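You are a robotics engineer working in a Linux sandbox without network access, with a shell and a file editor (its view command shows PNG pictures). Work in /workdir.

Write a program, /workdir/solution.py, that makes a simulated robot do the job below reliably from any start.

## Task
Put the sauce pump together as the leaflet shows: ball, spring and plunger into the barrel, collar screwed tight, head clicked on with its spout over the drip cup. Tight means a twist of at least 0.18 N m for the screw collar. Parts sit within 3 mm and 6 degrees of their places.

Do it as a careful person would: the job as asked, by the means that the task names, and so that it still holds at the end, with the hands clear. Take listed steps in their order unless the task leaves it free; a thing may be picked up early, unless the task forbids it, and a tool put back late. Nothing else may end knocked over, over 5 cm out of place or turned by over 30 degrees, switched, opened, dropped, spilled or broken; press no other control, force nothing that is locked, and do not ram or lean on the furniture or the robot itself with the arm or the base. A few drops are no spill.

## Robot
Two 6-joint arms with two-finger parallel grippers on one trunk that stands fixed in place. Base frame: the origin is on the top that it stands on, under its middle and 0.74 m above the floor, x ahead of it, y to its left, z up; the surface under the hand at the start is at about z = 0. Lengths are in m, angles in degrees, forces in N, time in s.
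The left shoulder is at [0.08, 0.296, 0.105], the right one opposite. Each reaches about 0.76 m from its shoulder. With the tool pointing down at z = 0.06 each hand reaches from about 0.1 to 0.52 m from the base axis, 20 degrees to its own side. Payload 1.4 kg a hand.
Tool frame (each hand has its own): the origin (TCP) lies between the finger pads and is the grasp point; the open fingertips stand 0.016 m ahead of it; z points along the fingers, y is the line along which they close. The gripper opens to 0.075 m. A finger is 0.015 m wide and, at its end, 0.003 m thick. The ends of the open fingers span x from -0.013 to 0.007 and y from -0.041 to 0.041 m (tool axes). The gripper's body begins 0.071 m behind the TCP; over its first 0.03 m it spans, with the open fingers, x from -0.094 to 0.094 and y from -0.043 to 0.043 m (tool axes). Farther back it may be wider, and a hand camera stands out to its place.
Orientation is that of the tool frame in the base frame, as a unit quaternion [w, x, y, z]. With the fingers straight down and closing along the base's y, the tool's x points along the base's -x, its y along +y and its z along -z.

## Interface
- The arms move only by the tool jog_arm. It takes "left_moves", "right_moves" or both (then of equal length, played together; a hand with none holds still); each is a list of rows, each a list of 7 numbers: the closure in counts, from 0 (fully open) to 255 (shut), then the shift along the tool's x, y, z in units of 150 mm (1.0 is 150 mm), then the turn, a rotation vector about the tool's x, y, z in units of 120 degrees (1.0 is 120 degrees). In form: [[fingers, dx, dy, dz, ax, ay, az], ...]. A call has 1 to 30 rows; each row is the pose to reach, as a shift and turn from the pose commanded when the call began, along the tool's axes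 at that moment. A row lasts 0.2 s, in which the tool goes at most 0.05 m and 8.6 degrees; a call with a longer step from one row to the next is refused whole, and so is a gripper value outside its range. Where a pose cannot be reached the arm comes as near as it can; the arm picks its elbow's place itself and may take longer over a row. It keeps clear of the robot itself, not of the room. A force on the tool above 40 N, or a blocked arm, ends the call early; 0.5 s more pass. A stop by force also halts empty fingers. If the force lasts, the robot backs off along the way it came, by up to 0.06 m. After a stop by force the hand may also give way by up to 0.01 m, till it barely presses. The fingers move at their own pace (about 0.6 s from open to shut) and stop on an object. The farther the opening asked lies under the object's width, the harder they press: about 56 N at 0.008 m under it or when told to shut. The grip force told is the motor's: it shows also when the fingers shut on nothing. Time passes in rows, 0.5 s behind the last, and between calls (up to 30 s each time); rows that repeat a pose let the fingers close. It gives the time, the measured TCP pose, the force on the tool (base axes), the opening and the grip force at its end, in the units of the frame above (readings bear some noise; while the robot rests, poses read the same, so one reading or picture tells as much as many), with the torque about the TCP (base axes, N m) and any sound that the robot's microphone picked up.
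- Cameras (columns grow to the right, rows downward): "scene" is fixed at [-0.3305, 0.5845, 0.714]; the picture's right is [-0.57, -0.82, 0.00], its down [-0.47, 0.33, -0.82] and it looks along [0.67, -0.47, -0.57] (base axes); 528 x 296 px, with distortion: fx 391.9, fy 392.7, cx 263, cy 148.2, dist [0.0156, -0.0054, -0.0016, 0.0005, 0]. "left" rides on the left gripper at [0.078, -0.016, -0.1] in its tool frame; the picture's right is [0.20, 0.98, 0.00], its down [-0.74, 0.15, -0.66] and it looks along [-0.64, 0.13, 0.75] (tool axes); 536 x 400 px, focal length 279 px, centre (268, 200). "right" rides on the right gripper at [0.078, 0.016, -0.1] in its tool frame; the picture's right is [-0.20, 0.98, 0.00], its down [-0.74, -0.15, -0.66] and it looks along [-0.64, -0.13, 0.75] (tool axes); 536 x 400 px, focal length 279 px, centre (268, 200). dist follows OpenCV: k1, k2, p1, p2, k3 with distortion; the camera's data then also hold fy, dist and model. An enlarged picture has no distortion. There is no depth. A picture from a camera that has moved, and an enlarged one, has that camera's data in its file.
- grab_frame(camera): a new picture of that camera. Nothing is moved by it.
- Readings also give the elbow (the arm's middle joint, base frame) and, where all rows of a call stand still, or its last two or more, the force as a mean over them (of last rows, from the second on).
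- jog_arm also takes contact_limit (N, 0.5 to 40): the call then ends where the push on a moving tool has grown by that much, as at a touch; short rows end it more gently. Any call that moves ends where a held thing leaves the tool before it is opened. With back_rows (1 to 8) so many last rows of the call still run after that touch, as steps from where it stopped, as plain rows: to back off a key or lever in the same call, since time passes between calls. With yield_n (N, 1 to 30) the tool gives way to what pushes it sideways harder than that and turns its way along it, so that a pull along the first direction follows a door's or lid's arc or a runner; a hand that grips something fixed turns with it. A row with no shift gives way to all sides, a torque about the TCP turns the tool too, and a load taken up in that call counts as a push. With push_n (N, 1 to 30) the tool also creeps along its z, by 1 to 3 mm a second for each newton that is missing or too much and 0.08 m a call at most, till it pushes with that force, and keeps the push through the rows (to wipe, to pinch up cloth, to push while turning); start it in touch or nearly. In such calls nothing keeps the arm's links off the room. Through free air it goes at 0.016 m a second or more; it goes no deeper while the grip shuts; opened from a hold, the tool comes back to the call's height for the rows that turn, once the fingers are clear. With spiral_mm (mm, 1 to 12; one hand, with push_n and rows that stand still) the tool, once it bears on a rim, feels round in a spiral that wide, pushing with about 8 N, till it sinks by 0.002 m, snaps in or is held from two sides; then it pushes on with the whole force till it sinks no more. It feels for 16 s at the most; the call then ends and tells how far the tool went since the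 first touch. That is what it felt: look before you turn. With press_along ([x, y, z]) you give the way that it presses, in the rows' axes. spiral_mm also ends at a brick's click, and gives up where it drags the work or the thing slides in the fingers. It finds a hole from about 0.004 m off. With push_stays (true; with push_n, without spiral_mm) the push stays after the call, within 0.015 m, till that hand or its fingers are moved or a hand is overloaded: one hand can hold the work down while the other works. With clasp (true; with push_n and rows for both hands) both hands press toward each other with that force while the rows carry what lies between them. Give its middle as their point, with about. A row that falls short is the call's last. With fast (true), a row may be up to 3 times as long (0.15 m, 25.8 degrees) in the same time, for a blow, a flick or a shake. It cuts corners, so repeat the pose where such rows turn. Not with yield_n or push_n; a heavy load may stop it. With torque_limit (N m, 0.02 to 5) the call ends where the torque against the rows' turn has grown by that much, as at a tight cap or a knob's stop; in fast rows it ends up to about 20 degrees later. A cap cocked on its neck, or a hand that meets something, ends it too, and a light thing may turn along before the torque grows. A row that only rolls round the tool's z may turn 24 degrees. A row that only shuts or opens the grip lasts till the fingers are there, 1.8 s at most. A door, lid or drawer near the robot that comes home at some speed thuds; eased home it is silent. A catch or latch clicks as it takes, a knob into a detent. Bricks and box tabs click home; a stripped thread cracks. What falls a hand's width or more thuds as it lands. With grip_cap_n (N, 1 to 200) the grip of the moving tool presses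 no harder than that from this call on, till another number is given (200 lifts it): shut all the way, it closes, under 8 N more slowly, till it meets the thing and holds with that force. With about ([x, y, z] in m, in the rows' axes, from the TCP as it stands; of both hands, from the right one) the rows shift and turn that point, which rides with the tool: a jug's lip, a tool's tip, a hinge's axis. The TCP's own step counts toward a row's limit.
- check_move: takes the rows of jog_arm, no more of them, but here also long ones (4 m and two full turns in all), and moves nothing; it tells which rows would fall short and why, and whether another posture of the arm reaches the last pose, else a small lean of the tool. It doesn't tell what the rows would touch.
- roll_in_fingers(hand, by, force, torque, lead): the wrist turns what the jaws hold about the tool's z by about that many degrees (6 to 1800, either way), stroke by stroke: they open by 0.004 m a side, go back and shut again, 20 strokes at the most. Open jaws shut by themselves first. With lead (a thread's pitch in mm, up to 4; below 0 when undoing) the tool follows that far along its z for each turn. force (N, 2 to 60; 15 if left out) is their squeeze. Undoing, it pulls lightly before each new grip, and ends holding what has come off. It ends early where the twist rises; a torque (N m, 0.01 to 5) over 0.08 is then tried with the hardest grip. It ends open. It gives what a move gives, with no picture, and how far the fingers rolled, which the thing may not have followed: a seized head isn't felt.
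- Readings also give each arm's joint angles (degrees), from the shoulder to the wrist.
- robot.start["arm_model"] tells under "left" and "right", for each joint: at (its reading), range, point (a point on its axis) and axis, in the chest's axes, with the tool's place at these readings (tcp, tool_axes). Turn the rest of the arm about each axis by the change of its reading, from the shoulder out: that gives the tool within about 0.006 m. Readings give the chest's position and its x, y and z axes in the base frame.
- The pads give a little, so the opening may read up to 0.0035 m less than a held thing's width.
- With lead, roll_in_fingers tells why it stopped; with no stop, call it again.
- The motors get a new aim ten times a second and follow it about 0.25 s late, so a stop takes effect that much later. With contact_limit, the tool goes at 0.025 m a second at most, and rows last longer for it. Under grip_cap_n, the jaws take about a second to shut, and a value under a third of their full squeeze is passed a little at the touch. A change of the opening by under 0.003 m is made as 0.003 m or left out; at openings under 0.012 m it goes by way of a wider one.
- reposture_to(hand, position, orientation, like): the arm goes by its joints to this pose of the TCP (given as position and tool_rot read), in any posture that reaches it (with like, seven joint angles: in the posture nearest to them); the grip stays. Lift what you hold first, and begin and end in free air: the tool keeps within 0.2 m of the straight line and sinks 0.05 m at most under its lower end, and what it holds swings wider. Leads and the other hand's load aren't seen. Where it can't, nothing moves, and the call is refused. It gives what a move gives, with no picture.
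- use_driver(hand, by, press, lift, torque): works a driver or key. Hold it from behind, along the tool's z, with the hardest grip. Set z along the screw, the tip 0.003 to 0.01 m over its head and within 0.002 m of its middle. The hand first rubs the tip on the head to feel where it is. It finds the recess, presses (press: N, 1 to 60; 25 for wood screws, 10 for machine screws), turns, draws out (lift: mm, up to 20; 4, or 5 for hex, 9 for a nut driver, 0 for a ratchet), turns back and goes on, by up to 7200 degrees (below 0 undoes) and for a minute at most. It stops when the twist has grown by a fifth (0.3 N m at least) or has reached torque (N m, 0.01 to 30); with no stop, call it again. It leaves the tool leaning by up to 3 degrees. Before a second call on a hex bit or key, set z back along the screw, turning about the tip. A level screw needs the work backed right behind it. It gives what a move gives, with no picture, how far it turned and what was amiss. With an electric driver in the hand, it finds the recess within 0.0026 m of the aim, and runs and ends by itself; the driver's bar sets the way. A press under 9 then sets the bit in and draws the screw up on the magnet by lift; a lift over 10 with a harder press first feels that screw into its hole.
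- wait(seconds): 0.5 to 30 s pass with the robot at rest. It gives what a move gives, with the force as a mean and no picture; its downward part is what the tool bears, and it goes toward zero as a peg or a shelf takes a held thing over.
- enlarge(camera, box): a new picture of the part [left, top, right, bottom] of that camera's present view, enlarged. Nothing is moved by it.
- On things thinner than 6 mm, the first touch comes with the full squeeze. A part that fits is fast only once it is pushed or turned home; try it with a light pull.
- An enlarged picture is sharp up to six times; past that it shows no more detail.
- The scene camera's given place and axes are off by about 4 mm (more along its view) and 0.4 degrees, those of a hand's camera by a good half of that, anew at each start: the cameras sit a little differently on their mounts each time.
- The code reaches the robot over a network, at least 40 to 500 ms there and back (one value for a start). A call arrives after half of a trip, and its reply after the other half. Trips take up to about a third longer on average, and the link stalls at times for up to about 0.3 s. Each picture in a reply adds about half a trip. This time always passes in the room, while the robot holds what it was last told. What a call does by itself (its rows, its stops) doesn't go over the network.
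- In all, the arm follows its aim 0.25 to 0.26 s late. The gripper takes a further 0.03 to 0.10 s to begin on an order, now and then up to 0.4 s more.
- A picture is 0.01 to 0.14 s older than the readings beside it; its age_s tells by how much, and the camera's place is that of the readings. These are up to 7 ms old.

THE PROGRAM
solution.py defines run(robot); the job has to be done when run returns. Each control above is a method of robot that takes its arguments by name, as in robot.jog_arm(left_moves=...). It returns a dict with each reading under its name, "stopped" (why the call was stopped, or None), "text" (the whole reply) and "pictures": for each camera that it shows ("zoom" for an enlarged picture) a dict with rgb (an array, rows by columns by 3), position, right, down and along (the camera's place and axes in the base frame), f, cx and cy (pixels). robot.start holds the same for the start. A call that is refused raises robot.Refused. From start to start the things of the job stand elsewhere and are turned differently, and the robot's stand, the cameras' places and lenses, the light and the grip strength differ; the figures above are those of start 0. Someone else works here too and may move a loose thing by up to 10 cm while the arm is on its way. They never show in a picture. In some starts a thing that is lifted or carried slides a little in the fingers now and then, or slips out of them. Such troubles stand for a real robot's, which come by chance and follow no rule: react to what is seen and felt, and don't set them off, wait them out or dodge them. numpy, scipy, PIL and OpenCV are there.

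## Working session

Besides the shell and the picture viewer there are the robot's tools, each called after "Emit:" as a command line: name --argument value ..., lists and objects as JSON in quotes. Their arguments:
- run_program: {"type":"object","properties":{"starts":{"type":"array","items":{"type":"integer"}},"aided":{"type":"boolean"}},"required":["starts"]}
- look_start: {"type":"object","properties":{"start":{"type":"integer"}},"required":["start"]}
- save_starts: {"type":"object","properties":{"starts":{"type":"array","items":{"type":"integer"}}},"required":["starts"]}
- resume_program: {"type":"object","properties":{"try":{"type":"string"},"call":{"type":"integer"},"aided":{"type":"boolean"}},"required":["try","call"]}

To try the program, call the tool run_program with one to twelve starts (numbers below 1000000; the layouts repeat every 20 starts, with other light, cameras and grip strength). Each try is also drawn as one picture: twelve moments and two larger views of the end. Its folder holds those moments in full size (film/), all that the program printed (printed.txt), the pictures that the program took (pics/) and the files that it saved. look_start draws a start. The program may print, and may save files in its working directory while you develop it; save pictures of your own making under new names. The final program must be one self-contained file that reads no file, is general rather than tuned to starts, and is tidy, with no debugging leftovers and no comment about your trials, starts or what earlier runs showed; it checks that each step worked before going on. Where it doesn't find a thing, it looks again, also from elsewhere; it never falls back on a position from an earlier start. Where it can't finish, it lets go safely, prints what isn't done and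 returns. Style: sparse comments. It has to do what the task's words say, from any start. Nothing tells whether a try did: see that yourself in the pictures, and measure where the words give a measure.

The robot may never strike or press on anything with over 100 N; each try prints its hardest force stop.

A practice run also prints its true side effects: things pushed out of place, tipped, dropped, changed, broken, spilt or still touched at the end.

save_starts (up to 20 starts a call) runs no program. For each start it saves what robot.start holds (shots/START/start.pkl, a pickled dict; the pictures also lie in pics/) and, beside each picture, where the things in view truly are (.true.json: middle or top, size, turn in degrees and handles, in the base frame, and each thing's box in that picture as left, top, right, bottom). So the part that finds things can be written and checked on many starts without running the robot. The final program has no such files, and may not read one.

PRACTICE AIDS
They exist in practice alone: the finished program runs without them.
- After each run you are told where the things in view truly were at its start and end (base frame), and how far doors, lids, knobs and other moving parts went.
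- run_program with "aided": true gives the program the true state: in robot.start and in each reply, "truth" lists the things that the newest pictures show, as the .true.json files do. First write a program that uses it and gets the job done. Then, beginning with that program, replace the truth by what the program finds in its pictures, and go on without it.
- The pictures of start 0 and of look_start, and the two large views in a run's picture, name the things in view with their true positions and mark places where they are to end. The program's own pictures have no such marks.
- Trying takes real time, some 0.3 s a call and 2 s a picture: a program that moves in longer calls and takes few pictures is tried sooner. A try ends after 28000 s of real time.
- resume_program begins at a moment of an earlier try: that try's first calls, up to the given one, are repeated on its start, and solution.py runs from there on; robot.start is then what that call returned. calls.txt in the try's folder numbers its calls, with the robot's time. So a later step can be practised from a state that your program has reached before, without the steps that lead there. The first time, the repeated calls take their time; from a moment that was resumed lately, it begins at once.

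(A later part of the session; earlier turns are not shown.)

```bash
cd /workdir && cat src/i_job.py
```

```text
# ---------------------------------------------------------------- handling the parts

class Place:
    """Where a part goes: into a mouth of its host, by some depth.

    The other heights count from the seat: where the part enters, where it can no longer fall beside,
    and where the hand stops. A part that goes over the stem has the height of its hole.
    """

    def __init__(self, host, mouth, depth, entry, caught, stop, play=0.6, hole=0):
        self.host, self.mouth = host, np.array(mouth) * MM
        self.depth, self.entry, self.caught, self.stop, self.play, self.hole = (
            np.array([depth, entry, caught, stop, play, hole]) * MM)


PLACES = {
    "lid": Place("jar", (0, 0, 108), 8, entry=8, caught=3.5, stop=-7),
    "barrel": Place("lid", (0, 0, 34), 105, entry=105, caught=80, stop=-3, play=1),
    "ball": Place("barrel", (0, 0, 119), 113, entry=117, caught=125, stop=117, play=1.5),
    "spring": Place("barrel", (0, 0, 119), 107, entry=107, caught=92, stop=74, play=1),
    "plunger": Place("barrel", (0, 0, 119), 47, entry=47, caught=22, stop=-2, play=1),
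    "collar": Place("barrel", (0, 0, 119), 29, entry=95, caught=13.5, stop=3, hole=33),
    "ring": Place("collar", (0, 0, 36), 0, entry=59, caught=40, stop=6, hole=3),
    "head": Place("plunger", (0, 0, 113), 13.5, entry=13.5, caught=11.7, stop=0, hole=3),
    "cup": Place("jar", (0, -101.3, 11.7), 6.3, entry=6.5, caught=3, stop=-7),
}
RUN_UP = 0.022
SETTLED = Doubt(spread(0.8, 0.3, 0.15, 0.5))
CREEPING = np.array([0.3, 0.3, 0, 0.1, 0.1, 0.1])


class Hands(Bench):
    """Takes parts and puts them in their places."""

    def seat(self, name):
        """The pose in which the part belongs."""
        place = PLACES[name]
        mouth = apply(self.scene.poses[place.host], place.mouth)
        return pose(rz(heading(self.scene.poses["jar"][:3, 0])), mouth - place.depth * UP)

    def offset(self, name):
        """How far the part is beside and above its seat, and how far it is tilted and turned."""
        T, seat = self.scene.poses[name], self.seat(name)
        T = max((T @ flip for flip in HANDLING[name].flips), key=lambda T: T[2, 2])
        if name == "ball":
            T = pose(p=apply(T, shape_of(name).middle) - shape_of(name).middle)
        step = between(turned_like(seat, T, HANDLING[name].period), T)
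        return norm(step[:2]), step[2], norm(step[3:5]), abs(step[5])

    def plan(self, name, start, goal, lift, travel):
        """The best move of either arm, or None."""
        moves = []
        for arm in self.arms:
            arm.refresh()
            near = (*BOARDS, *self.built)
            moves.append(plan_move(arm, name, start, goal, self.room(arm, near, (name,), True), lift, travel))
        return min(filter(None, moves), key=lambda move: move.cost, default=None)

    def stages(self, name, near):
        """Resting poses for the part on free spots of the bench, the nearest first."""
        shape, relief = shape_of(name), self.scene.relief(name)
        lying = {"barrel": 88, "plunger": 93, "spring": 90}
        attitudes = leaning(lying[name], 45) if name in lying else turns(45, 360 if name == "head" else 45)
        places = np.array(list(itertools.product(np.arange(0.18, 0.45, 0.035), np.arange(-0.4, 0.41, 0.035))))
        others = self.scene.bodies(name, *BOARDS)
        for place, R in itertools.product(places[np.argsort(norm(places - near[:2, 3], axis=1))], attitudes):
            T = self.scene.resting(name, R, place[None], relief)[0]
            if np.ptp(relief(apply(T, shape.skin * 1.2))) == 0 and gap(apply(T, shape.skin), others, 0.04) >= 0.035:
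                yield T

    def grasp(self, name, move):
        arm, scene, handling = move.arm, self.scene, HANDLING[name]
        scene.poses[name] = move.start
        self.park(self.other(arm))
        if arm.width > move.opening + 3 * MM:
            arm.fingers(move.opening)
        self.travel(arm, arm.joints(raised(move.start @ move.take, STANDOFF)), (name, *BOARDS, *self.built))
        if arm.width < move.opening - 3 * MM:
            arm.fingers(move.opening)
        shot, fixed = self.shoot(arm, self.points(name)), [other for other in self.landmarks() if other != name]
        scene.adjust([shot], {}, (2, 1.5, 1), fixed)
        doubt = Doubt(spread(2.5, 0.7, 2, 3), 30 if name == "spring" else 0.01)
        scene.refit([shot], name, doubt)
        scene.adjust([shot], {name: doubt}, (1, 0.7, 0.5), fixed)
        if scene.share(name) < SURE:
            scene.refuted[name].append(apply(move.start, shape_of(name).middle))
            self.lose(name)
            raise Setback(f"the {name} is not where it was")
        tool = turned_like(scene.poses[name], move.start, handling.period) @ move.take
        for height in (STANDOFF - 5 * MM, 18 * MM):
            arm.slide(raised(tool, height))
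        for height in np.array([12, 7, 3, 0]) * MM:
            arm.step(raised(tool, height), handling.pad)
        arm.held, arm.grip = name, inv(arm.tool()) @ scene.poses[name]
        arm.fingers(0, handling.squeeze)
        arm.grip = inv(arm.tool()) @ scene.poses[name]
        arm.grip[1, 3] -= apply(arm.grip, apply(move.take, handling.pad))[1]
        self.feel(arm)

    def feel(self, arm):
        if abs(arm.width - HANDLING[arm.held].width) > 4.5 * MM:
            raise Setback(f"the fingers do not hold the {arm.held}")

    def let_go(self, arm):
        self.scene.poses[arm.held] = arm.tool() @ arm.grip
        arm.relax()
        arm.fingers(max(arm.width, HANDLING[arm.held].width) + min(HANDLING[arm.held].spare))
        arm.held = None
        arm.ease(raised(arm.tool() @ shift(0, 0, -0.025), 0.018))

    def set_down(self, arm, *stages):
        """Lays the held part down at the first stage that the hand can reach."""
        name, handling = arm.held, HANDLING[arm.held]
        near = (*BOARDS, *self.built)
        room = self.room(arm, near)
        for stage in itertools.chain(stages, self.stages(name, arm.tool())):
            for above, R in itertools.product((0, 6 * MM), turns(360 // handling.copies)):
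                tool = raised(stage, above) @ pose(R) @ inv(arm.grip)
                if rate(room, [(raised(tool, height), handling.width + 0.012, None) for height in (0, STANDOFF)]):
                    self.travel(arm, arm.joints(raised(tool, STANDOFF)), near)
                    arm.slide(raised(tool, 15 * MM))
                    for height in np.array([10, 6, 3, 0, -3]) * MM:
                        arm.step(raised(tool, height), handling.pad, CREEPING)
                    return self.let_go(arm)
        raise Setback(f"there is no place to lay the {name} down")

    def fit_pump(self, shots, reaches, **others):
        pump = {name: FLAT if name == "jar" else SETTLED for name in self.built if name not in HIDDEN}
        if "plunger" in pump:
            pump["plunger"] = Doubt(spread(0.5, 1, 2, 0.1), pivot=(0, 0, 0.015))
        self.scene.adjust(shots, {**pump, **others}, reaches, BOARDS)
        good, seen = sum(self.scene.support[name] for name in pump)
        if good < 0.4 * seen:
            self.lose("jar")
            raise Setback("the pump is not where it was")

    def sight(self, arm, name, slips):
        """Measures the held part against the pump with both cameras; slips tell how far it may have slid, in mm."""
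        scene = self.scene
        self.feel(arm)
        scene.poses[name] = arm.tool() @ arm.grip
        upper = [self.points(name, low=0.06)] if name in ("barrel", "plunger") else []
        shots = [self.shoot(arm, self.joint_region(name), *upper), self.shoot(self.other(arm), self.joint_region(name))]
        self.fit_pump(shots, (2, 1.5, 1))
        tool, fits = arm.tool(), []
        for slip in slips:
            scene.poses[name] = tool @ arm.grip
            slip *= 0.3 if name == "ball" else 1
            doubt = Doubt(np.r_[np.array([slip, 0.3 + slip / 5, slip]) * MM, np.array([0.4, 2, 0.4]) * slip * DEG],
                          20 * slip if name == "spring" else 0.01, tool[:3, :3], apply(inv(arm.grip), HANDLING[name].pad))
            fits.append((scene.refit(shots, name, doubt), scene.poses[name], doubt))
            if fits[-1][0] > 0.7:
                break
        _, scene.poses[name], doubt = max(fits, key=lambda fit: fit[0])
        self.fit_pump(shots, (1, 0.7, 0.5), **{name: doubt})
        if scene.share(name) < SEEN:
            raise Setback(f"the {name} has shifted in the fingers")
        arm.grip = inv(arm.tool()) @ scene.poses[name]

    def joint_region(self, name):
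        """Points round the part's lower end and what lies beneath it."""
        low = self.points(name, high=0.03)
        return np.vstack([low, low - 0.025 * UP])

    def bring(self, name, move):
        """Carries the part over its place and has the other hand's camera watch."""
        arm, watcher = move.arm, self.other(move.arm)
        move.attitude = self.upright(name, move)
        self.travel(arm, arm.joints(self.tool_at(name, move, PLACES[name].entry + RUN_UP)), (*BOARDS, *self.built))
        self.scene.poses[name] = arm.tool() @ arm.grip
        own_view = unit(self.scene.poses[name][:3, 3] - (arm.tool() @ arm.mount)[:3, 3])
        self.travel(watcher, self.viewpoint(watcher, self.joint_region(name), (name, *self.built), 22 * DEG, [own_view]))
        self.sight(arm, name, (3, 7, 12))

    def upright(self, name, move):
        """The tool's orientation in which the part stands as it should."""
        grip = move.arm.grip
        return (turned_like(self.seat(name), move.goal @ move.put @ grip, HANDLING[name].period) @ inv(grip))[:3, :3]

    def lead(self, name, move, height):
        """The point of the held part that has to keep to the way in, and where it belongs at that height."""
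        place, seat = PLACES[name], self.seat(name)[:3, 3]
        along = place.hole or max(0, place.entry - height)
        if place.hole:
            stem = self.scene.poses["plunger"]
            top = apply(stem, (0, 0, 0.105))
            share = np.clip((seat[2] + height + along - top[2] + 0.045) / 0.03, 0, 1) if name == "collar" else 1
            level = min(seat[2] + height + along, top[2])
            seat[:2] += share * (top + stem[:3, 2] * (level - top[2]) - seat)[:2]
        return apply(move.arm.grip, (0, 0, along)), seat + (height + along) * UP

    def tool_at(self, name, move, height):
        point, goal = self.lead(name, move, height)
        return pose(move.attitude, goal - move.attitude @ point)

    def step(self, name, move, height, gains=STEERING):
        return move.arm.step(self.tool_at(name, move, height), self.lead(name, move, height)[0], gains)

    def line_up(self, name, move, level):
        """Brings the part just above that height. The joints only steer finely while they keep moving one way."""
        arm = move.arm
        for _ in range(3):
            move.attitude = self.upright(name, move)
            for height in (RUN_UP, 15 * MM):
                arm.slide(self.tool_at(name, move, level + height), 0.005)
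            for height in np.array([12, 9.5, 7]) * MM:
                self.step(name, move, level + height)
            self.sight(arm, name, (1.2, 5))
            if norm(between(pose(move.attitude), pose(self.upright(name, move)))) < 1.5 * DEG:
                for height in np.array([5, 3, 1.5, 0.5]) * MM:
                    if norm(self.step(name, move, level + height)[:2]) < PLACES[name].play and height < 4 * MM:
                        return

    def lower(self, name, move, level):
        """Goes straight down from that height until something is in the way; returns the height reached."""
        height, stop = level + 1 * MM, PLACES[name].stop
        while True:
            height = max(stop, height - (2.5 * MM if height > level - 8 * MM else 5 * MM))
            miss = self.step(name, move, height, CREEPING)
            if miss[2] < -8 * MM or height == stop:
                return height - miss[2]

    def insert(self, name, move):
        level = PLACES[name].entry
        for _ in range(4):
            self.line_up(name, move, level)
            level = self.lower(name, move, level)
            if level < PLACES[name].caught:
                return
            move.arm.relax()
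        raise Setback(f"the {name} does not go in")
```

```bash
cd /workdir && cat src/j_run.py x_dev.py x2.py build.py
```

```text
# ---------------------------------------------------------------- the job

PITCH = 3.2 * MM
TIGHT = 0.4
ATTEMPTS = 7


class Job(Hands):
    def __init__(self, robot):
        super().__init__(robot)
        self.tight = False

    def carry(self, name):
        """Takes the part to its place, or else to a stage from where it can be."""
        place, start = PLACES[name], self.scene.poses[name]
        beside, above, _, _ = self.offset(name)
        lift = max(0.045, (place.entry + 0.01 - above) * (beside < 0.02))
        stop = max(place.stop, 0)
        goal, travel = raised(self.seat(name), stop), place.entry + RUN_UP - stop
        move, stage = self.plan(name, start, goal, lift, travel), None
        for stage in [] if move else itertools.islice(self.stages(name, start), 0, 600, 7):
            move = self.plan(name, stage, goal, 0.045, travel) and self.plan(name, start, stage, lift, STANDOFF)
            if move:
                break
        if not move:
            self.lose(name)
            raise Setback(f"no grasp serves for the {name}")
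        self.grasp(name, move)
        arm = move.arm
        arm.slide(raised(arm.tool(), lift), 0.004)
        self.feel(arm)
        if stage is not None:
            return self.set_down(arm, stage)
        self.bring(name, move)
        self.insert(name, move)
        if name == "head":
            self.press(move)
        self.let_go(arm)
        self.check(name, max(place.caught - 3 * MM, 0) * (name == "collar"))

    def check(self, name, height=0):
        """Looks whether the part is at that height over its seat; it counts as lost if it is not seen there."""
        scene = self.scene
        released = scene.poses[name]
        scene.poses[name] = expected = turned_like(raised(self.seat(name), height), released)
        if name == "head":
            scene.poses[name] = expected = self.seat(name)
        points = self.points(name, low={"barrel": 0.1, "plunger": 0.06}.get(name, -1))
        doubt = Doubt(spread(1.2, 2.5, 2, 3), 90 if name == "spring" else 0.01)
        for fresh in (name in HIDDEN, True):
            shots = self.look(points, self.built[1:] + [name], 25 * DEG) if fresh else [self.shoot(arm, points) for arm in self.arms]
            scene.poses[name] = expected
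            self.fit_pump(shots, (2, 1.5, 1))
            scene.refit(shots, name, doubt)
            self.fit_pump(shots, (1, 0.7, 0.5), **{name: doubt})
            if scene.share(name) > (0.4 if name in HIDDEN else SURE):
                return
        scene.poses[name] = released
        self.lose(name)

    def press(self, move):
        """Pushes the held head straight down until it clicks."""
        arm = move.arm
        q, point = arm.joints(self.tool_at("head", move, 0)), apply(arm.grip, (0, 0, 0.01))
        for force in (4, 8, 12, 16, 20, 24, 28, 32, 35):
            arm.send([arm.pressing(q, force, point)] * 2)
            if any(sound in str(arm.reply.get("heard")) for sound in ("snap", "click")):
                break
        arm.send([arm.pressing(q, share * force, point) for share in (0.8, 0.6, 0.4, 0.2, 0, 0)])

    def settle_head(self):
        """Turns the head on the stem until its spout is over the cup's seat, and presses it home."""
        move = self.plan("head", self.scene.poses["head"], self.seat("head"), STANDOFF, 0)
        if not move:
            raise Setback("no grasp serves to turn the head")
        self.grasp("head", move)
        arm, T = move.arm, self.scene.poses["head"]
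        move.attitude = self.upright("head", move)
        arm.follow([arm.joints(P @ inv(arm.grip)) for P in line(T, self.seat("head"), angle=3 * DEG)])
        self.press(move)
        self.let_go(arm)
        self.check("head")

    def plan_strokes(self):
        """The arm, the tilt and the azimuths that give the longest strokes on the collar."""
        handling, options = HANDLING["collar"], []
        ends = [shift(*T[:3, 3]) for T in (self.scene.poses["collar"], self.seat("collar"))]
        for arm, tilt in itertools.product(self.arms, np.array([32, 26, 38, 20]) * DEG):
            arm.refresh()
            room = self.room(arm, (*self.built, "collar"), alone=True)

            def serves(azimuth):
                grasp = handling.grasp(azimuth, tilt, handling.heights[0])
                return rate(room, [(T @ grasp, width, None) for T in ends for width in (handling.width, WIDEST)])

            bearing = heading(ends[0][:3, 3] - SHOULDER[arm.hand])
            back, ahead = (list(itertools.takewhile(serves, bearing + way * np.arange(0, 56, 5) * DEG)) for way in (1, -1))
            options.append((arm, tilt, back[::-1] + ahead[1:]))
        best = max(options, key=lambda option: len(option[2]))
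        if len(best[2]) < 7:
            raise Setback("there is no room to turn the collar")
        return best

    def screw(self):
        """Turns the collar down stroke by stroke. The light grip slips long before anything could strip."""
        arm, tilt, azimuths = self.plan_strokes()
        handling, seat, height = HANDLING["collar"], self.seat("collar")[:3, 3], self.offset("collar")[1]

        def tool(azimuth):
            return shift(*seat + max(height, 0) * UP) @ handling.grasp(azimuth, tilt, handling.heights[0])

        def swing_to(start, end):
            arm.follow([arm.joints(tool(a)) for a in np.linspace(start, end, 2 + int(abs(end - start) / (7 * DEG)))])

        def turn(azimuths):
            arm.send([arm.pressing(arm.joints(tool(a)), 4, handling.pad) for a in azimuths])
            return arm.torque[2]

        middle = at = azimuths[len(azimuths) // 2]
        self.park(self.other(arm))
        self.travel(arm, arm.joints(tool(at) @ shift(0, 0, -0.04)), (*self.built, "collar"))
        arm.fingers(WIDEST - 2 * MM)
        arm.slide(tool(at))
        twist, first = 0, 1
        for _ in range(int(5 * 2 * np.pi / (azimuths[1] - azimuths[-1]))):
            swing_to(at, azimuths[first - 1])
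            arm.step(tool(azimuths[first]), handling.pad)
            arm.held, arm.grip = "collar", inv(arm.tool()) @ raised(self.seat("collar"), max(height, 0))
            arm.fingers(0, 15)
            self.feel(arm)
            if twist < TIGHT / 2:
                at, twist = azimuths[-1], turn(azimuths[first + 1:])
                height -= PITCH * (azimuths[first] - at) / (2 * np.pi)
            else:
                for at in azimuths[first + 1:]:
                    twist = turn([at])
                    self.tight = twist > TIGHT
                    if self.tight:
                        break
            arm.relax()
            arm.held = None
            arm.fingers(WIDEST - 2 * MM)
            if self.tight:
                break
        swing_to(at, middle)
        arm.ease(tool(middle) @ shift(0, 0, -0.04))
        self.check("collar")

    def on_pump(self, name):
        """Whether the part has been caught by its place, if not yet made fast."""
        if name not in self.scene.poses:
            return False
        beside, above, tilt, _ = self.offset(name)
        return beside < 5 * MM and above < PLACES[name].caught and tilt < 9 * DEG

    def seated(self, name):
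        if name not in self.scene.poses:
            return False
        beside, above, tilt, turn = self.offset(name)
        slack = 2.5 if name in HIDDEN else 1
        return max(beside / (5 * MM), abs(above) / (2.5 * MM), tilt / (4.5 * DEG), turn / (3.5 * DEG)) < slack

    def advance(self, name):
        """Does the next thing that the part needs."""
        if "jar" in self.lost:
            before = self.lost["jar"]
            self.find("jar", [before])
            for part in set(self.built[1:]) & set(self.scene.poses):
                self.scene.poses[part] = self.scene.poses["jar"] @ inv(before) @ self.scene.poses[part]
        elif name in self.lost:
            self.find(name, [self.seat(name), self.lost[name]])
        elif name == "collar" and self.on_pump(name):
            self.tight = False
            self.screw()
        elif name == "head" and self.on_pump(name):
            self.settle_head()
        else:
            self.carry(name)

    def recover(self):
        """Frees the hands after a setback."""
        for arm in self.arms:
            name = arm.held
            if name:
                self.scene.poses[name] = arm.tool() @ arm.grip
                holding = abs(arm.width - HANDLING[name].width) < 4.5 * MM
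                if holding and "jar" not in self.lost and self.on_pump(name) and name not in HIDDEN:
                    self.let_go(arm)
                elif holding:
                    arm.ease(raised(arm.tool(), 0.03))
                    self.set_down(arm)
                else:
                    arm.held = None
                    arm.ease(raised(arm.tool(), 0.04))
                self.lose(name)

    def install(self, name):
        setbacks = 0
        for _ in range(2 * ATTEMPTS):
            try:
                self.recover()
                self.advance(name)
            except (Setback, self.robot.Refused) as trouble:
                print(f"Setback: {trouble}")
                setbacks += 1
                if setbacks == ATTEMPTS:
                    break
            if "jar" not in self.lost and self.seated(name) and (self.tight or name != "collar"):
                if not any(arm.held for arm in self.arms):
                    return self.built.append(name)
        raise Setback(f"the {name} could not be put in its place")

    def withdraw(self):
        """Lets go of everything and takes the hands clear."""
        for action in [self.recover] + [partial(self.park, arm) for arm in self.arms]:
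            try:
                action()
            except (Setback, self.robot.Refused) as trouble:
                print(f"Setback: {trouble}")


def run(robot):
    job = Job(robot)
    try:
        job.take_stock()
        for name in PARTS:
            job.install(name)
    except (Setback, robot.Refused) as trouble:
        print(f"Giving up: {trouble}")
    job.withdraw()
    missing = [name for name in PARTS if name not in job.built]
    print("Not done: " + ", ".join(missing) if missing else "The pump is together.")
# ---- development harness
import pickle, time, base64, traceback, zlib
NAMES={'sauce pump jar':'jar','square pump lid':'lid','pump barrel':'barrel','valve ball':'ball','pump spring':'spring','pump plunger':'plunger','portion ring':'ring','drip cup':'cup','screw collar':'collar','spout head':'head','left pump board':'left board','right pump board':'right board','sauce pump leaflet':'leaflet'}
np.set_printoptions(precision=1,suppress=True,linewidth=220)
class Log:
    def __init__(s,robot,n0=0): s.r=robot; s.start=robot.start; s.Refused=robot.Refused; s.truth={}; s.n=n0; s.items=[('start',{},s.strip(robot.start))]; s.f=open('log.txt','w'); s.time=0
    def strip(s,r):
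        r=dict(r); r['pictures']={c:{k:v for k,v in p.items() if k!='rgb'} for c,p in r.get('pictures',{}).items()}
        for x in r.get('truth',[]):
            if x['name'] in NAMES: s.truth[NAMES[x['name']]]=x
        s.time=r.get('time',0); return r
    def __getattr__(s,n):
        def f(**k):
            s.n+=1
            try: r=getattr(s.r,n)(**k)
            except s.Refused as e: s.items.append((n,k,{'refused':str(e),'pictures':{}})); raise
            s.items.append((n,k,s.strip(r))); return r
        return f
    def say(s,*a): print(f'[{s.n}]',*a,file=s.f,flush=True)
    def save(s): pickle.dump(s.items,open('log.pkl','wb'))
LOG=None
def say(*a): LOG.say(*a)
def dev_draw(image,poses,names):
    im=image.rgb[...,::-1].copy()
    for n in names:
        e=image.visible_edges(shape_of(n),poses[n],[(shape_of(k),T) for k,T in poses.items()])
        for u in image.project(outline(e,poses[n],image.shot.camera[:3,3])[0]): cv2.circle(im,(int(u[0]*8),int(u[1]*8)),6,(0,255,0),-1,cv2.LINE_AA,3)
    return im[::-1,::-1].copy()
def vs_truth(scene,n):
    t=LOG.truth.get(n)
    if not t or n not in scene.poses: return ''
    T=scene.poses[n]; return f" err{(apply(T,shape_of(n).middle)-t['centre'])*1000} tilt {np.degrees(lean(T)):.1f}/{t['tilt']}"
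_adjust=Scene.adjust
def adjust_(self,shots,free,*a,**k):
    before=dict(self.poses); r=_adjust(self,shots,free,*a,**k)
    if len(shots)<=4 or k.get('learn'):
        say('adjust',[s.arm.hand[0] for s in shots],' | '.join(f"{n} s{self.share(n):.2f}/{self.support[n][1]:.0f} d{between(before[n],self.poses[n])[:3]*1000}{vs_truth(self,n)}" for n in free)) if free and a[0][-1]<1 or len(shots)>4 else 0
    if len(shots)<=4 and a[0][-1]<1:
        ims=[cv2.resize(dev_draw(i,self.poses,[*free,*k.get('fixed',a[1] if len(a)>1 else ())]),(536,400)) for s in shots for i in s.images]
        cv2.imwrite(f'fit{LOG.n:04d}.jpg',np.hstack(ims))
    return r
Scene.adjust=adjust_
_send=Arm.send
def send_(self,aims,**k):
    try: return _send(self,aims,**k)
    finally:
        say(self.hand[0],len(aims),'at',self.tool()[:3,3]*1000,'F',self.force,'M',self.torque*10,'w %.1f g %.0f'%(self.width*1000,self.reply[self.hand+'_grip_force']),k or '',self.reply['stopped'] or '',{k:v for k,v in self.reply.items() if 'sound' in k or 'heard' in k} or '')
        LOG.items[-1][1]['aim']=aims[-1]
Arm.send=send_
_step=Arm.step
def step_(self,T,*a,**k):
    m=_step(self,T,*a,**k); say('  miss',m*1000,np.degrees(between(self.tool(),T)[3:])); return m
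Arm.step=step_
_image=Image.__init__
def image_(self,*a): _image(self,*a); self.n=LOG.n
Image.__init__=image_
_refit=Scene.refit
def refit_(self,shots,name,doubt,*a,**k):
    A=lambda a:{k:v for k,v in a.__dict__.items() if k not in('robot','reply')}
    pickle.dump(dict(name=name,doubt=doubt.__dict__,poses=self.poses,truth=LOG.truth,arms=[A(a) for a in JOBS[0].arms],shots=[dict(hand=s.arm.hand,q=s.q,width=s.width,reading=s.reading,residue=s.residue,images=[(i.n,i.f,i.centre) for i in s.images]) for s in shots]),open(f'refit{LOG.n:04d}_{name}.pkl','wb'))
    return _refit(self,shots,name,doubt,*a,**k)
Scene.refit=refit_
_register=Scene.register
def register_(self,shot,names):
    c=shot.camera; _register(self,shot,names); d=between(c,shot.camera)
    if names: say('register',shot.arm.hand[0],'%.1fmm %.2fdeg'%(norm(d[:3])*1000,norm(d[3:])/DEG),np.degrees(shot.q).round())
Scene.register=register_
JOBS=[]
def checkpoint(job,tag):
    st=dict(n=LOG.n,tag=tag,truth=LOG.truth,job={k:v for k,v in job.__dict__.items() if k not in('robot','scene','arms','shots')},scene=job.scene.__dict__,arms=[{k:v for k,v in a.__dict__.items() if k not in('robot','reply')} for a in job.arms])
    pickle.dump(st,open(f'state_{LOG.n:04d}_{tag}.pkl','wb')); LOG.save(); say('=====',tag,'t=%.0f cpu=%.0f'%(LOG.time,time.process_time()))
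STATE=None
def make_job(robot):
    global LOG
    if STATE is None:
        LOG=Log(robot); JOBS.append(Job(LOG)); return JOBS[0]
    st=pickle.loads(zlib.decompress(base64.b64decode(STATE))); LOG=Log(robot,st['n']); LOG.truth={**st['truth'],**LOG.truth}
    job=Job.__new__(Job); job.__dict__.update(st['job']); job.robot=LOG; job.scene=Scene(); job.scene.__dict__.update(st['scene']); job.arms=[]
    for d in st['arms']:
        a=Arm.__new__(Arm); a.__dict__.update(d); a.robot=LOG; job.arms.append(a)
    job.__dict__.setdefault('lost',{}); job.__dict__.setdefault('tight',False); JOBS.append(job); return job
UPTO=None
def brief(n):
    t=LOG.truth.get(n); return f"{n}{t['centre']}y{t['yaw']}t{t['tilt']}" if t else ''
def wrap_(cls,fn,after=None):
    old=getattr(cls,fn)
    def new(self,*a,**k):
        tag=fn+' '+(a[0] if a and isinstance(a[0],str) else '')
        say('>',tag)
        try: r=old(self,*a,**k)
        except Setback as e: say('!!',tag,e); raise
        if after: say('<',tag,after(self,r,*a))
        return r
    setattr(cls,fn,new)
def off_(j,n): return (np.array(j.offset(n))*[1000,1000,1/DEG,1/DEG] if n in j.scene.poses and 'jar' in j.scene.poses else 'lost',brief(n))
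wrap_(Job,'check',lambda j,r,n,*a:off_(j,n)); wrap_(Job,'lower',lambda j,r,n,*a:('%.1f'%(r*1000),brief(n))); wrap_(Job,'find'); wrap_(Job,'confirm',lambda j,r,n,T,*a:(r,apply(j.scene.poses.get(n,T),shape_of(n).middle)*1000,brief(n)))
wrap_(Job,'set_down'); wrap_(Job,'screw',lambda j,r:j.tight); wrap_(Job,'settle_head'); wrap_(Job,'carry'); wrap_(Job,'line_up')
wrap_(Job,'grasp',lambda j,r,n,m:(m.arm.hand,'cost %.1f tilt %.0f'%(m.cost,np.degrees(np.arccos(-m.take[2,2])))))
def run(robot):
    job=make_job(robot)
    try:
        if not job.scene.poses: job.take_stock(); checkpoint(job,'survey')
        for name in PARTS:
            if name in job.built: continue
            job.install(name); checkpoint(job,name)
            if name==UPTO: break
    except Setback as e: print('GIVING UP',e); say('!! giving up',e)
    except Exception: print(traceback.format_exc()[-300:]); say(traceback.format_exc())
    try: job.withdraw(); print('built',len(job.built)-1,'cpu %.0f'%time.process_time())
    finally: LOG.save()
import glob,sys,base64,zlib
def source(upto='z'):
    return ''.join(open(f).read() for f in sorted(glob.glob('/workdir/src/*.py')) if f.split('/')[-1][0]<=upto)
if __name__=='__main__':
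    s=source().rstrip()+'\n'
    for extra in sys.argv[1:]:
        if extra.endswith('.pkl'): s+='\nSTATE=%r\n'%base64.b64encode(zlib.compress(open(extra,'rb').read())); print(extra)
        else: s+='\n\n'+open(extra).read()
    open('/workdir/solution.py','w').write(s); print(len(s.splitlines()),'lines')
```

```bash
cd /workdir && cat src/c_vision.py src/d_model.py
```

```text
# ---------------------------------------------------------------- pictures

def ramp(x, low, high):
    return np.clip((x - low) / (high - low), 0, 1)


class Image:
    """One picture of a shot, as log brightness relative to the table's grey."""
    DIRECTIONS = 8

    def __init__(self, shot, picture):
        self.shot, self.f = shot, float(picture["f"])
        self.centre = np.array([picture["cx"], picture["cy"]]) - 0.5
        self.rgb = np.asarray(picture["rgb"])
        self.size = np.array(self.rgb.shape[1::-1])
        self.log = cv2.GaussianBlur(np.log(self.rgb.astype(np.float32) + 25), (0, 0), 0.7)
        self.cache, self.open, self.unexplained = {}, None, 1

    def project(self, points):
        local = (points - self.shot.camera[:3, 3]) @ self.shot.camera[:3, :3]
        return self.centre + self.f * local[..., :2] / np.maximum(local[..., 2:], 1e-3)

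    def contains(self, points, border=4):
        pixels = self.project(points)
        return ((pixels > border) & (pixels < self.size - 1 - border)).all(-1)

    def rays(self, cell):
        u, v = np.meshgrid(*(np.arange(cell / 2, n, cell) - c for n, c in zip(self.size, self.centre + 0.5)))
        return np.dstack([u / self.f, v / self.f, np.ones_like(u)]) @ self.shot.camera[:3, :3].T

    def open_view(self):
        """1 where the robot does not block the view."""
        if self.open is None:
            rays, eye = self.rays(4), self.shot.camera[:3, 3]
            blocked = hidden(eye, eye + 0.6 * rays.reshape(-1, 3), self.shot.robot_bodies(), 2 * MM)
            blocked = cv2.dilate(blocked.reshape(rays.shape[:2]).astype(np.uint8), np.ones((2, 2)))
            self.open = 1 - cv2.resize(blocked, tuple(self.size), interpolation=cv2.INTER_NEAREST)
        return self.open

    def ignore(self, bodies):
        """Leaves what these bodies explain out of the evidence. Of flat solids that is only the rim."""
        self.cache, self.unexplained = {}, np.ones(self.size[::-1], np.uint8)
        for shape, T in bodies:
            for solid in shape.solids:
                points = apply(T, solid.corners)
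                if apply(inv(self.shot.camera), points)[:, 2].min() > 0.01:
                    hull = cv2.convexHull(self.project(points).astype(np.int32))
                    cv2.polylines(self.unexplained, [hull], True, 0, 4)
                    if points[:, 2].max() > 13 * MM:
                        cv2.fillConvexPoly(self.unexplained, hull, 0)
                    else:
                        top = points[points[:, 2] > points[:, 2].mean()]
                        cv2.polylines(self.unexplained, [cv2.convexHull(self.project(top).astype(np.int32))], True, 0, 4)

    def edge_strength(self):
        gx, gy = (cv2.Sobel(self.log, cv2.CV_32F, *order, scale=0.25) for order in ((1, 0), (0, 1)))
        gx, gy = (np.dstack([g.mean(2), 2 * (g - g.mean(2, keepdims=True))]) for g in (gx, gy))
        xx, yy, xy = (gx * gx).sum(2), (gy * gy).sum(2), (gx * gy).sum(2)
        power = np.hypot(xx - yy, 2 * xy)
        return power / (power + 0.07 ** 2), np.arctan2(2 * xy, xx - yy) / 2 + np.pi / 2

    def colour_share(self, colour):
        r, g, b = (self.log - self.shot.arm.grey).transpose(2, 0, 1)
        if colour == "busy":
            return ramp(cv2.GaussianBlur(self.edge_strength()[0], (0, 0), 2.5), 0.25, 0.7) * ramp(abs(r - g), 0.4, 0.25)
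        return {"wood": ramp(r - b, 0.15, 0.35) * ramp(r - g, 0.5, 0.35),
                "paper": ramp(r - b, 0.03, 0.12) * ramp(g, -0.3, -0.1),
                "dark": ramp(g, -0.15, -0.55) * ramp(abs(r - g), 0.35, 0.2) * ramp(r - b, 0.4, 0.2),
                "clear": ramp(b - r, 0.04, 0.14) * ramp(g, -0.4, -0.2),
                "blue": ramp(b - r, 0.35, 0.7) * ramp(b - g, 0.1, 0.3),
                "teal": ramp(g - r, 0.15, 0.4) * ramp(b - g, 0.35, 0.2),
                "red": ramp(r - g, 0.45, 0.75) * ramp(g - b, 0.35, 0.2),
                "orange": ramp(r - g, 0.25, 0.45) * ramp(g - b, 0.15, 0.35)}[colour]

    def layer(self, kind, level):
        """Evidence for edges by direction, or for a colour, in cells of 2**level pixels."""
        if (kind, level) not in self.cache:
            cell, free = 2 ** level, self.open_view() * self.unexplained

            def shrink(a, pool):
                a = cv2.dilate(a, np.ones((cell, cell)), anchor=(0, 0)) if pool else cv2.blur(a, (cell, cell), anchor=(0, 0))
                return a[::cell, ::cell]

            seen = shrink(free.astype(np.float32), False)
            if kind == "seen":
                layers = [seen]
            elif kind == "edges":
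                strength, angle = self.edge_strength()
                layers = []
                for k in range(self.DIRECTIONS):
                    off = abs(wrap(angle - k * np.pi / self.DIRECTIONS, np.pi))
                    pooled = shrink((strength * free * ramp(off, 26 * DEG, 12 * DEG)).astype(np.float32), True)
                    pooled = cv2.GaussianBlur(pooled, (0, 0), 0.7) - 0.7 * cv2.GaussianBlur(pooled, (0, 0), 4)
                    layers.append(pooled * seen)
            else:
                layers = [shrink((self.colour_share(kind) * free).astype(np.float32), False) - 0.6 * seen]
            self.cache[kind, level] = np.pad(np.array(layers, np.float16), ((0, 0), (1, 1), (1, 1)))
        return self.cache[kind, level]

    def sample(self, kind, level, local, channel=0):
        layer, cell = self.layer(kind, level), 2 ** level
        scale = np.float32(self.f / cell) / np.maximum(local[:, 2], 0.01)
        u, v = (np.clip(local[:, i] * scale + np.float32((self.centre[i] + 0.5) / cell + 1), 0, layer.shape[2 - i] - 1)
                for i in (0, 1))
        return layer[channel, v.astype(np.int32), u.astype(np.int32)].sum(1, dtype=np.float32)

    def evidence(self, shape, poses, blur, edges):
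        """For each pose: the sums of edge and of colour evidence, and of how much of each is in view."""
        T = (inv(self.shot.camera) @ poses).astype(np.float32)
        middle = T[:, :3, :3] @ shape.middle + T[:, :3, 3]
        slack = shape.radius + middle[:, 2:] * self.size / 2 / self.f
        off = middle[:, :2] - middle[:, 2:] * (self.size / 2 - self.centre) / self.f
        near = (abs(off) < slack).all(1) & (middle[:, 2] > 0.03) & (norm(middle, axis=1) < 0.48)
        sums = np.zeros((4, len(poses)), np.float32)
        if near.any() and len(edges):
            R, origin = T[near, :3, :3], T[near, :3, 3:]
            level = int(np.clip(np.log2(blur * self.f / np.median(middle[near, 2])).round(), 0, 5))
            P, D = R @ edges[:, :3].T + origin, R @ edges[:, 3:6].T
            side = np.cross(D, P, axis=1)
            P += side * (edges[:, 6] / (norm(side, axis=1, keepdims=True) + np.float32(1e-9)))
            direction = np.rint(np.arctan2(side[:, 0], -side[:, 1]) * np.float32(self.DIRECTIONS / np.pi))
            sums[0, near] = self.sample("edges", level, P, direction.astype(np.int32) % self.DIRECTIONS) / len(edges)
            sums[1, near] = self.sample("seen", level, P) / len(edges)
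            if len(shape.spots):
                P = R @ shape.spots.T.astype(np.float32) + origin
                sums[2, near] = self.sample(shape.colour, level, P) / len(shape.spots)
                sums[3, near] = self.sample("seen", level, P) / len(shape.spots)
        return sums

    def visible_edges(self, shape, T, bodies):
        """The edge samples of a shape that this picture should show."""
        eye = self.shot.camera[:3, 3]
        spacing = max(5 * norm(apply(T, shape.middle) - eye) / self.f, 1.2 * MM)
        edges = shape.edges[:max(40, int(len(shape.edges) * Shape.SPACING * MM / spacing))]
        edges = edges[self.contains(outline(edges, T, eye)[0])]
        points = outline(edges, T, eye)[0]
        keep = ~hidden(eye, points, self.shot.robot_bodies(), 1.5 * MM)
        keep[keep] = ~hidden(eye, points[keep], bodies, -0.35 * MM)
        return edges[keep]

    def find_edges(self, edges, T, reach):
        """For each sample: its point, its normal, the way to the best edge nearby, its clarity, the pixel size."""
        points, along, normal = outline(edges, T, self.shot.camera[:3, 3])
        pixel = 1e-4 / norm(self.project(points + 1e-4 * normal) - self.project(points), axis=1)
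        pixel = np.maximum(pixel, 0.1 * MM)
        width = np.maximum(reach / pixel, 1.2)
        half = int(min(2.2 * width.max(), 60)) + 2
        steps = np.arange(-half - 2, half + 3)
        profile = 0
        for side in (-1.2, 0, 1.2):
            offsets = steps[:, None] * normal[:, None] + side * along[:, None]
            at = self.project(points[:, None] + offsets * pixel[:, None, None]).astype(np.float32)
            profile = profile + cv2.remap(self.log, at, None, cv2.INTER_LINEAR, borderMode=cv2.BORDER_REPLICATE) / 3
        slope = profile[:, 2:] - profile[:, :-2]
        grey = slope.mean(2, keepdims=True)
        strength = np.sqrt(grey[..., 0] ** 2 + 4 * ((slope - grey) ** 2).sum(2))
        inner, steps = strength[:, 1:-1], steps[2:-2]
        merit = ((inner >= strength[:, :-2]) & (inner >= strength[:, 2:])) * inner / (inner + 0.1)
        best = (merit * np.exp(-0.5 * (steps / width[:, None]) ** 2)).argmax(1)
        a, b, c = (strength[np.arange(len(best)), best + i] for i in range(3))
        way = steps[best] + np.clip(0.5 * (a - c) / np.minimum(a - 2 * b + c, -1e-6), -0.5, 0.5)
        return points, normal, way * pixel, b * b / (b * b + 0.05 ** 2), pixel


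class Match:
    """A thing's edge samples against one picture."""

    def __init__(self, image, edges, T, reach):
        self.points, self.normal, self.way, clarity, pixel = image.find_edges(edges, T, reach)
        noise = np.hypot(0.7 * pixel, 0.3 * MM)
        self.weight, self.scale = clarity / (1.5 * noise) ** 2, np.maximum(reach / 2.5, noise)
        self.tally = np.array([(clarity * (abs(self.way) < 1.3 * noise)) @ edges[:, 7], edges[:, 7].sum()])

    def slopes(self, pivot):
        return np.c_[self.normal, np.cross(self.points - pivot, self.normal)]


def robust_step(prior, moved, terms):
    """The step that best meets the terms (unknowns, slopes, match), and what is then known of it."""
    step = np.zeros(len(moved))
    for _ in range(4):
        H, g = prior.copy(), -prior @ moved
        for at, J, match in terms:
            weighted = J.T * (match.weight / (1 + ((match.way - J @ step[at]) / match.scale) ** 2) ** 2)
            H[np.ix_(at, at)] += weighted @ J
            g[at] += weighted @ match.way
        step = np.linalg.solve(H, g)
    return step, H


class Doubt:
    """How far a thing's pose may be off: a step along given axes about a point of it, and a spin."""

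    def __init__(self, step, spin=0.01, axes=np.eye(3), pivot=None):
        self.deviation, self.axes, self.pivot = np.r_[step, spin * DEG], axes, pivot

    def frame(self, shape, T):
        return pose(self.axes, apply(T, shape.middle if self.pivot is None else self.pivot))

    def moved(self, shape, T, steps):
        frame = self.frame(shape, T)
        return frame @ twisted(np.eye(4), steps[..., :6]) @ inv(frame) @ T @ pose(rot(steps[..., 6:] * UP))

    def knowledge(self, shape, T):
        lever = np.cross(self.axes.T, T[:3, 3] - self.frame(shape, T)[:3, 3]).T
        root = np.block([[self.axes, lever, np.zeros((3, 1))], [np.zeros((3, 3)), self.axes, T[:3, 2:3]]]) * self.deviation
        return inv(root @ root.T)


def outline(edges, T, eye):
    """Points, directions and normals of edge samples as seen from the eye."""
    points, along = apply(T, edges[:, :3]), edges[:, 3:6] @ T[:3, :3].T
    normal = np.cross(along, points - eye)
    distance = norm(normal, axis=1, keepdims=True) + 1e-9
    normal, radius = normal / distance, edges[:, 6:7]
    return points + normal * radius / np.sqrt(np.maximum(1 - (radius / distance) ** 2, 0.5)), along, normal


class Shot:
    """What one hand's camera saw from one place."""
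    knowledge = np.diag(spread(0.4, 0.4, 0.12, 0.12) ** -2)

    def __init__(self, arm, other, picture):
        self.arm, self.q, self.width = arm, arm.q, arm.width
        self.other_bodies = other.bodies()
        axes = Rotation.from_matrix(np.c_[picture["right"], picture["down"], picture["along"]])
        self.reading = pose(axes.as_matrix(), picture["position"])
        self.residue = np.zeros(6)
        self.images = [Image(self, picture)]
        self.place()

    def place(self):
        self.camera = twisted(self.arm.true_camera(self.reading, self.q), self.residue)

    def tool(self):
        return self.camera @ inv(self.arm.mount)

    def robot_bodies(self):
        return hand_bodies(self.arm.hand, self.tool(), self.width) + self.other_bodies


def likeness(images, shape, poses, blur, count=60):
    """How well each of the poses explains the images; poses may be a function of the image."""
    edges, edges_seen, colour, colour_seen = sum(
        image.evidence(shape, poses(image) if callable(poses) else poses, blur, shape.plain[:count]) for image in images)
    slack = 0.25 * min(len(images), 4)
    return edges / (edges_seen + slack) + 0.4 * colour / (colour_seen + slack)


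def climb(merit, deviation, blurs, rng, count=300):
    """Cross-entropy search for the step with the greatest merit(steps, blur)."""
    mean, covariance = np.zeros(len(deviation)), np.diag(deviation ** 2)
    for blur in blurs:
        steps = rng.multivariate_normal(mean, covariance, count)
        steps[0] = mean
        merits = merit(steps, blur) - 0.002 * ((steps / deviation) ** 2).sum(1)
        elite = steps[np.argsort(-merits)[:count // 12]]
        mean, covariance = elite.mean(0), np.cov(elite.T) * 1.2 + 0.1 * covariance
    return mean


# ---------------------------------------------------------------- where the arms truly are

class ArmModel:
    """Turns an arm's readings into true poses.

    The errors are a step of the camera, offsets and sag of the joints, and a step of the whole arm
    about the place where the tool starts.
    """
    DOUBT = np.r_[spread(1.2, 1.2, 0.3, 0.3), np.array([0.6, 0.8, 0.8, 3, 2.5, 2.5]) * DEG,
                  0.001, 0.002, 0.007, 0.012, spread(3, 3, 0.6, 0.3)]

    def __init__(self, hand, start):
        self.hand = hand
        self.errors, self.knowledge = np.zeros(len(self.DOUBT)), np.diag(self.DOUBT ** -2)
        self.expected = self.errors.copy()
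        self.grey = np.full(3, np.log(180), np.float32)
        self.read(start)
        self.first_q, self.first_place = self.q, forward(hand, self.q)[:3, 3]
        picture = start["pictures"][hand]
        axes = Rotation.from_matrix(np.c_[picture["right"], picture["down"], picture["along"]])
        self.stated_mount = inv(self.reading) @ pose(axes.as_matrix(), picture["position"])
        self.mount = self.stated_mount.copy()
        self.refresh()

    def read(self, reply):
        w, x, y, z = reply[self.hand + "_tool_rot"]
        self.reading = pose(Rotation.from_quat([x, y, z, w]).as_matrix(), reply[self.hand + "_position"])
        self.q = joints_for(self.hand, self.reading)
        self.width = reply[self.hand + "_gripper_width"]
        self.force = np.array(reply[self.hand + "_wrist_force"])
        self.torque = np.array(reply[self.hand + "_torque"])

    def footing(self, errors):
        first = forward(self.hand, self.first_q + errors[6:12])[:3, 3]
        return twisted(pose(p=self.first_place), errors[16:]) @ pose(p=-first)

    def true_camera(self, reading, q, errors=None):
        errors = self.errors if errors is None else errors
        links = frames(self.hand, q)
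        bent = q + errors[6:12] - np.r_[0, errors[12:16], 0] * gravity_torques(links)
        tool = self.footing(errors) @ forward(self.hand, bent) @ inv(links[-1]) @ reading @ inv(self.stated_mount)
        return tool @ self.mount @ twisted(np.eye(4), errors[:6])

    def sensitivity(self, reading, q):
        base = self.true_camera(reading, q)
        nudges = self.errors + 1e-5 * np.eye(len(self.errors))
        return np.array([between(base, self.true_camera(reading, q, errors)) for errors in nudges]).T / 1e-5

    def tool(self):
        return self.true_camera(self.reading @ self.stated_mount, self.q) @ inv(self.mount)

    def bodies(self):
        return hand_bodies(self.hand, self.tool(), self.width) + link_bodies(self.frames(self.q))

    def refresh(self):
        """Updates the quick model that planning uses."""
        sag = np.r_[0, self.errors[12:16], 0] * gravity_torques(frames(self.hand, self.q))
        self.offsets, self.foot = self.errors[6:12] - sag, self.footing(self.errors)
        self.unfoot = inv(self.foot)
        self.tip = inv(self.foot @ forward(self.hand, self.q + self.offsets)) @ self.tool()
        self.untip = inv(self.tip)

    def frames(self, q):
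        links = self.foot @ np.array(frames(self.hand, q + self.offsets))
        links[-1] = links[-1] @ self.tip
        return links

    def joints(self, T):
        q = joints_for(self.hand, self.unfoot @ T @ self.untip)
        return None if q is None else q - self.offsets

    def fit_mount(self, shots):
        """Finds the camera's place on the hand from the outlines of the fingers."""
        for reach in np.array([4, 4, 3, 2, 1.5, 1, 0.7, 0.5]) * MM:
            rows = []
            for shot in shots:
                tool = shot.tool()
                for finger, T in hand_bodies(self.hand, tool, shot.width)[:2]:
                    edges = finger.edges[:70]
                    edges = edges[shot.images[0].contains(apply(T, edges[:, :3]))]
                    _, normal, way, clarity, _ = shot.images[0].find_edges(edges, T, reach)
                    rows.append(np.c_[-normal @ tool[:3, :3], way, clarity])
            rows = np.vstack(rows)
            J, way, step = rows[:, :3], rows[:, 3], np.zeros(3)
            for _ in range(5):
                weight = rows[:, 4] / (1 + ((way - J @ step) / (reach / 3)) ** 2)
                step = np.linalg.solve((J.T * weight) @ J + np.eye(3), (J.T * weight) @ way)
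            self.mount[:3, 3] += step

    def fit_grey(self, shots):
        """Takes the commonest colour on the bench as the table's grey."""
        colours = []
        for shot in shots:
            image, eye = shot.images[0], shot.camera[:3, 3]
            rays = image.rays(4)
            hits = eye - rays * eye[2] / np.minimum(rays[..., 2:], -1e-3)
            on_bench = (abs(hits[..., 0] - 0.3) < 0.25) & (abs(hits[..., 1]) < 0.55)
            colours.append(image.log[2::4, 2::4][on_bench & (image.open_view()[2::4, 2::4] > 0)])
        colours = np.vstack(colours)
        grey = np.median(colours[colours[:, 0] - colours[:, 2] < np.median(colours[:, 0] - colours[:, 2])], 0)
        for _ in range(6):
            off = colours - grey
            grey = np.median(colours[(abs(off[:, 0] - off[:, 2]) < 0.07) & (abs(off[:, 1]) < 0.35)], 0)
        self.grey = grey.astype(np.float32)
```

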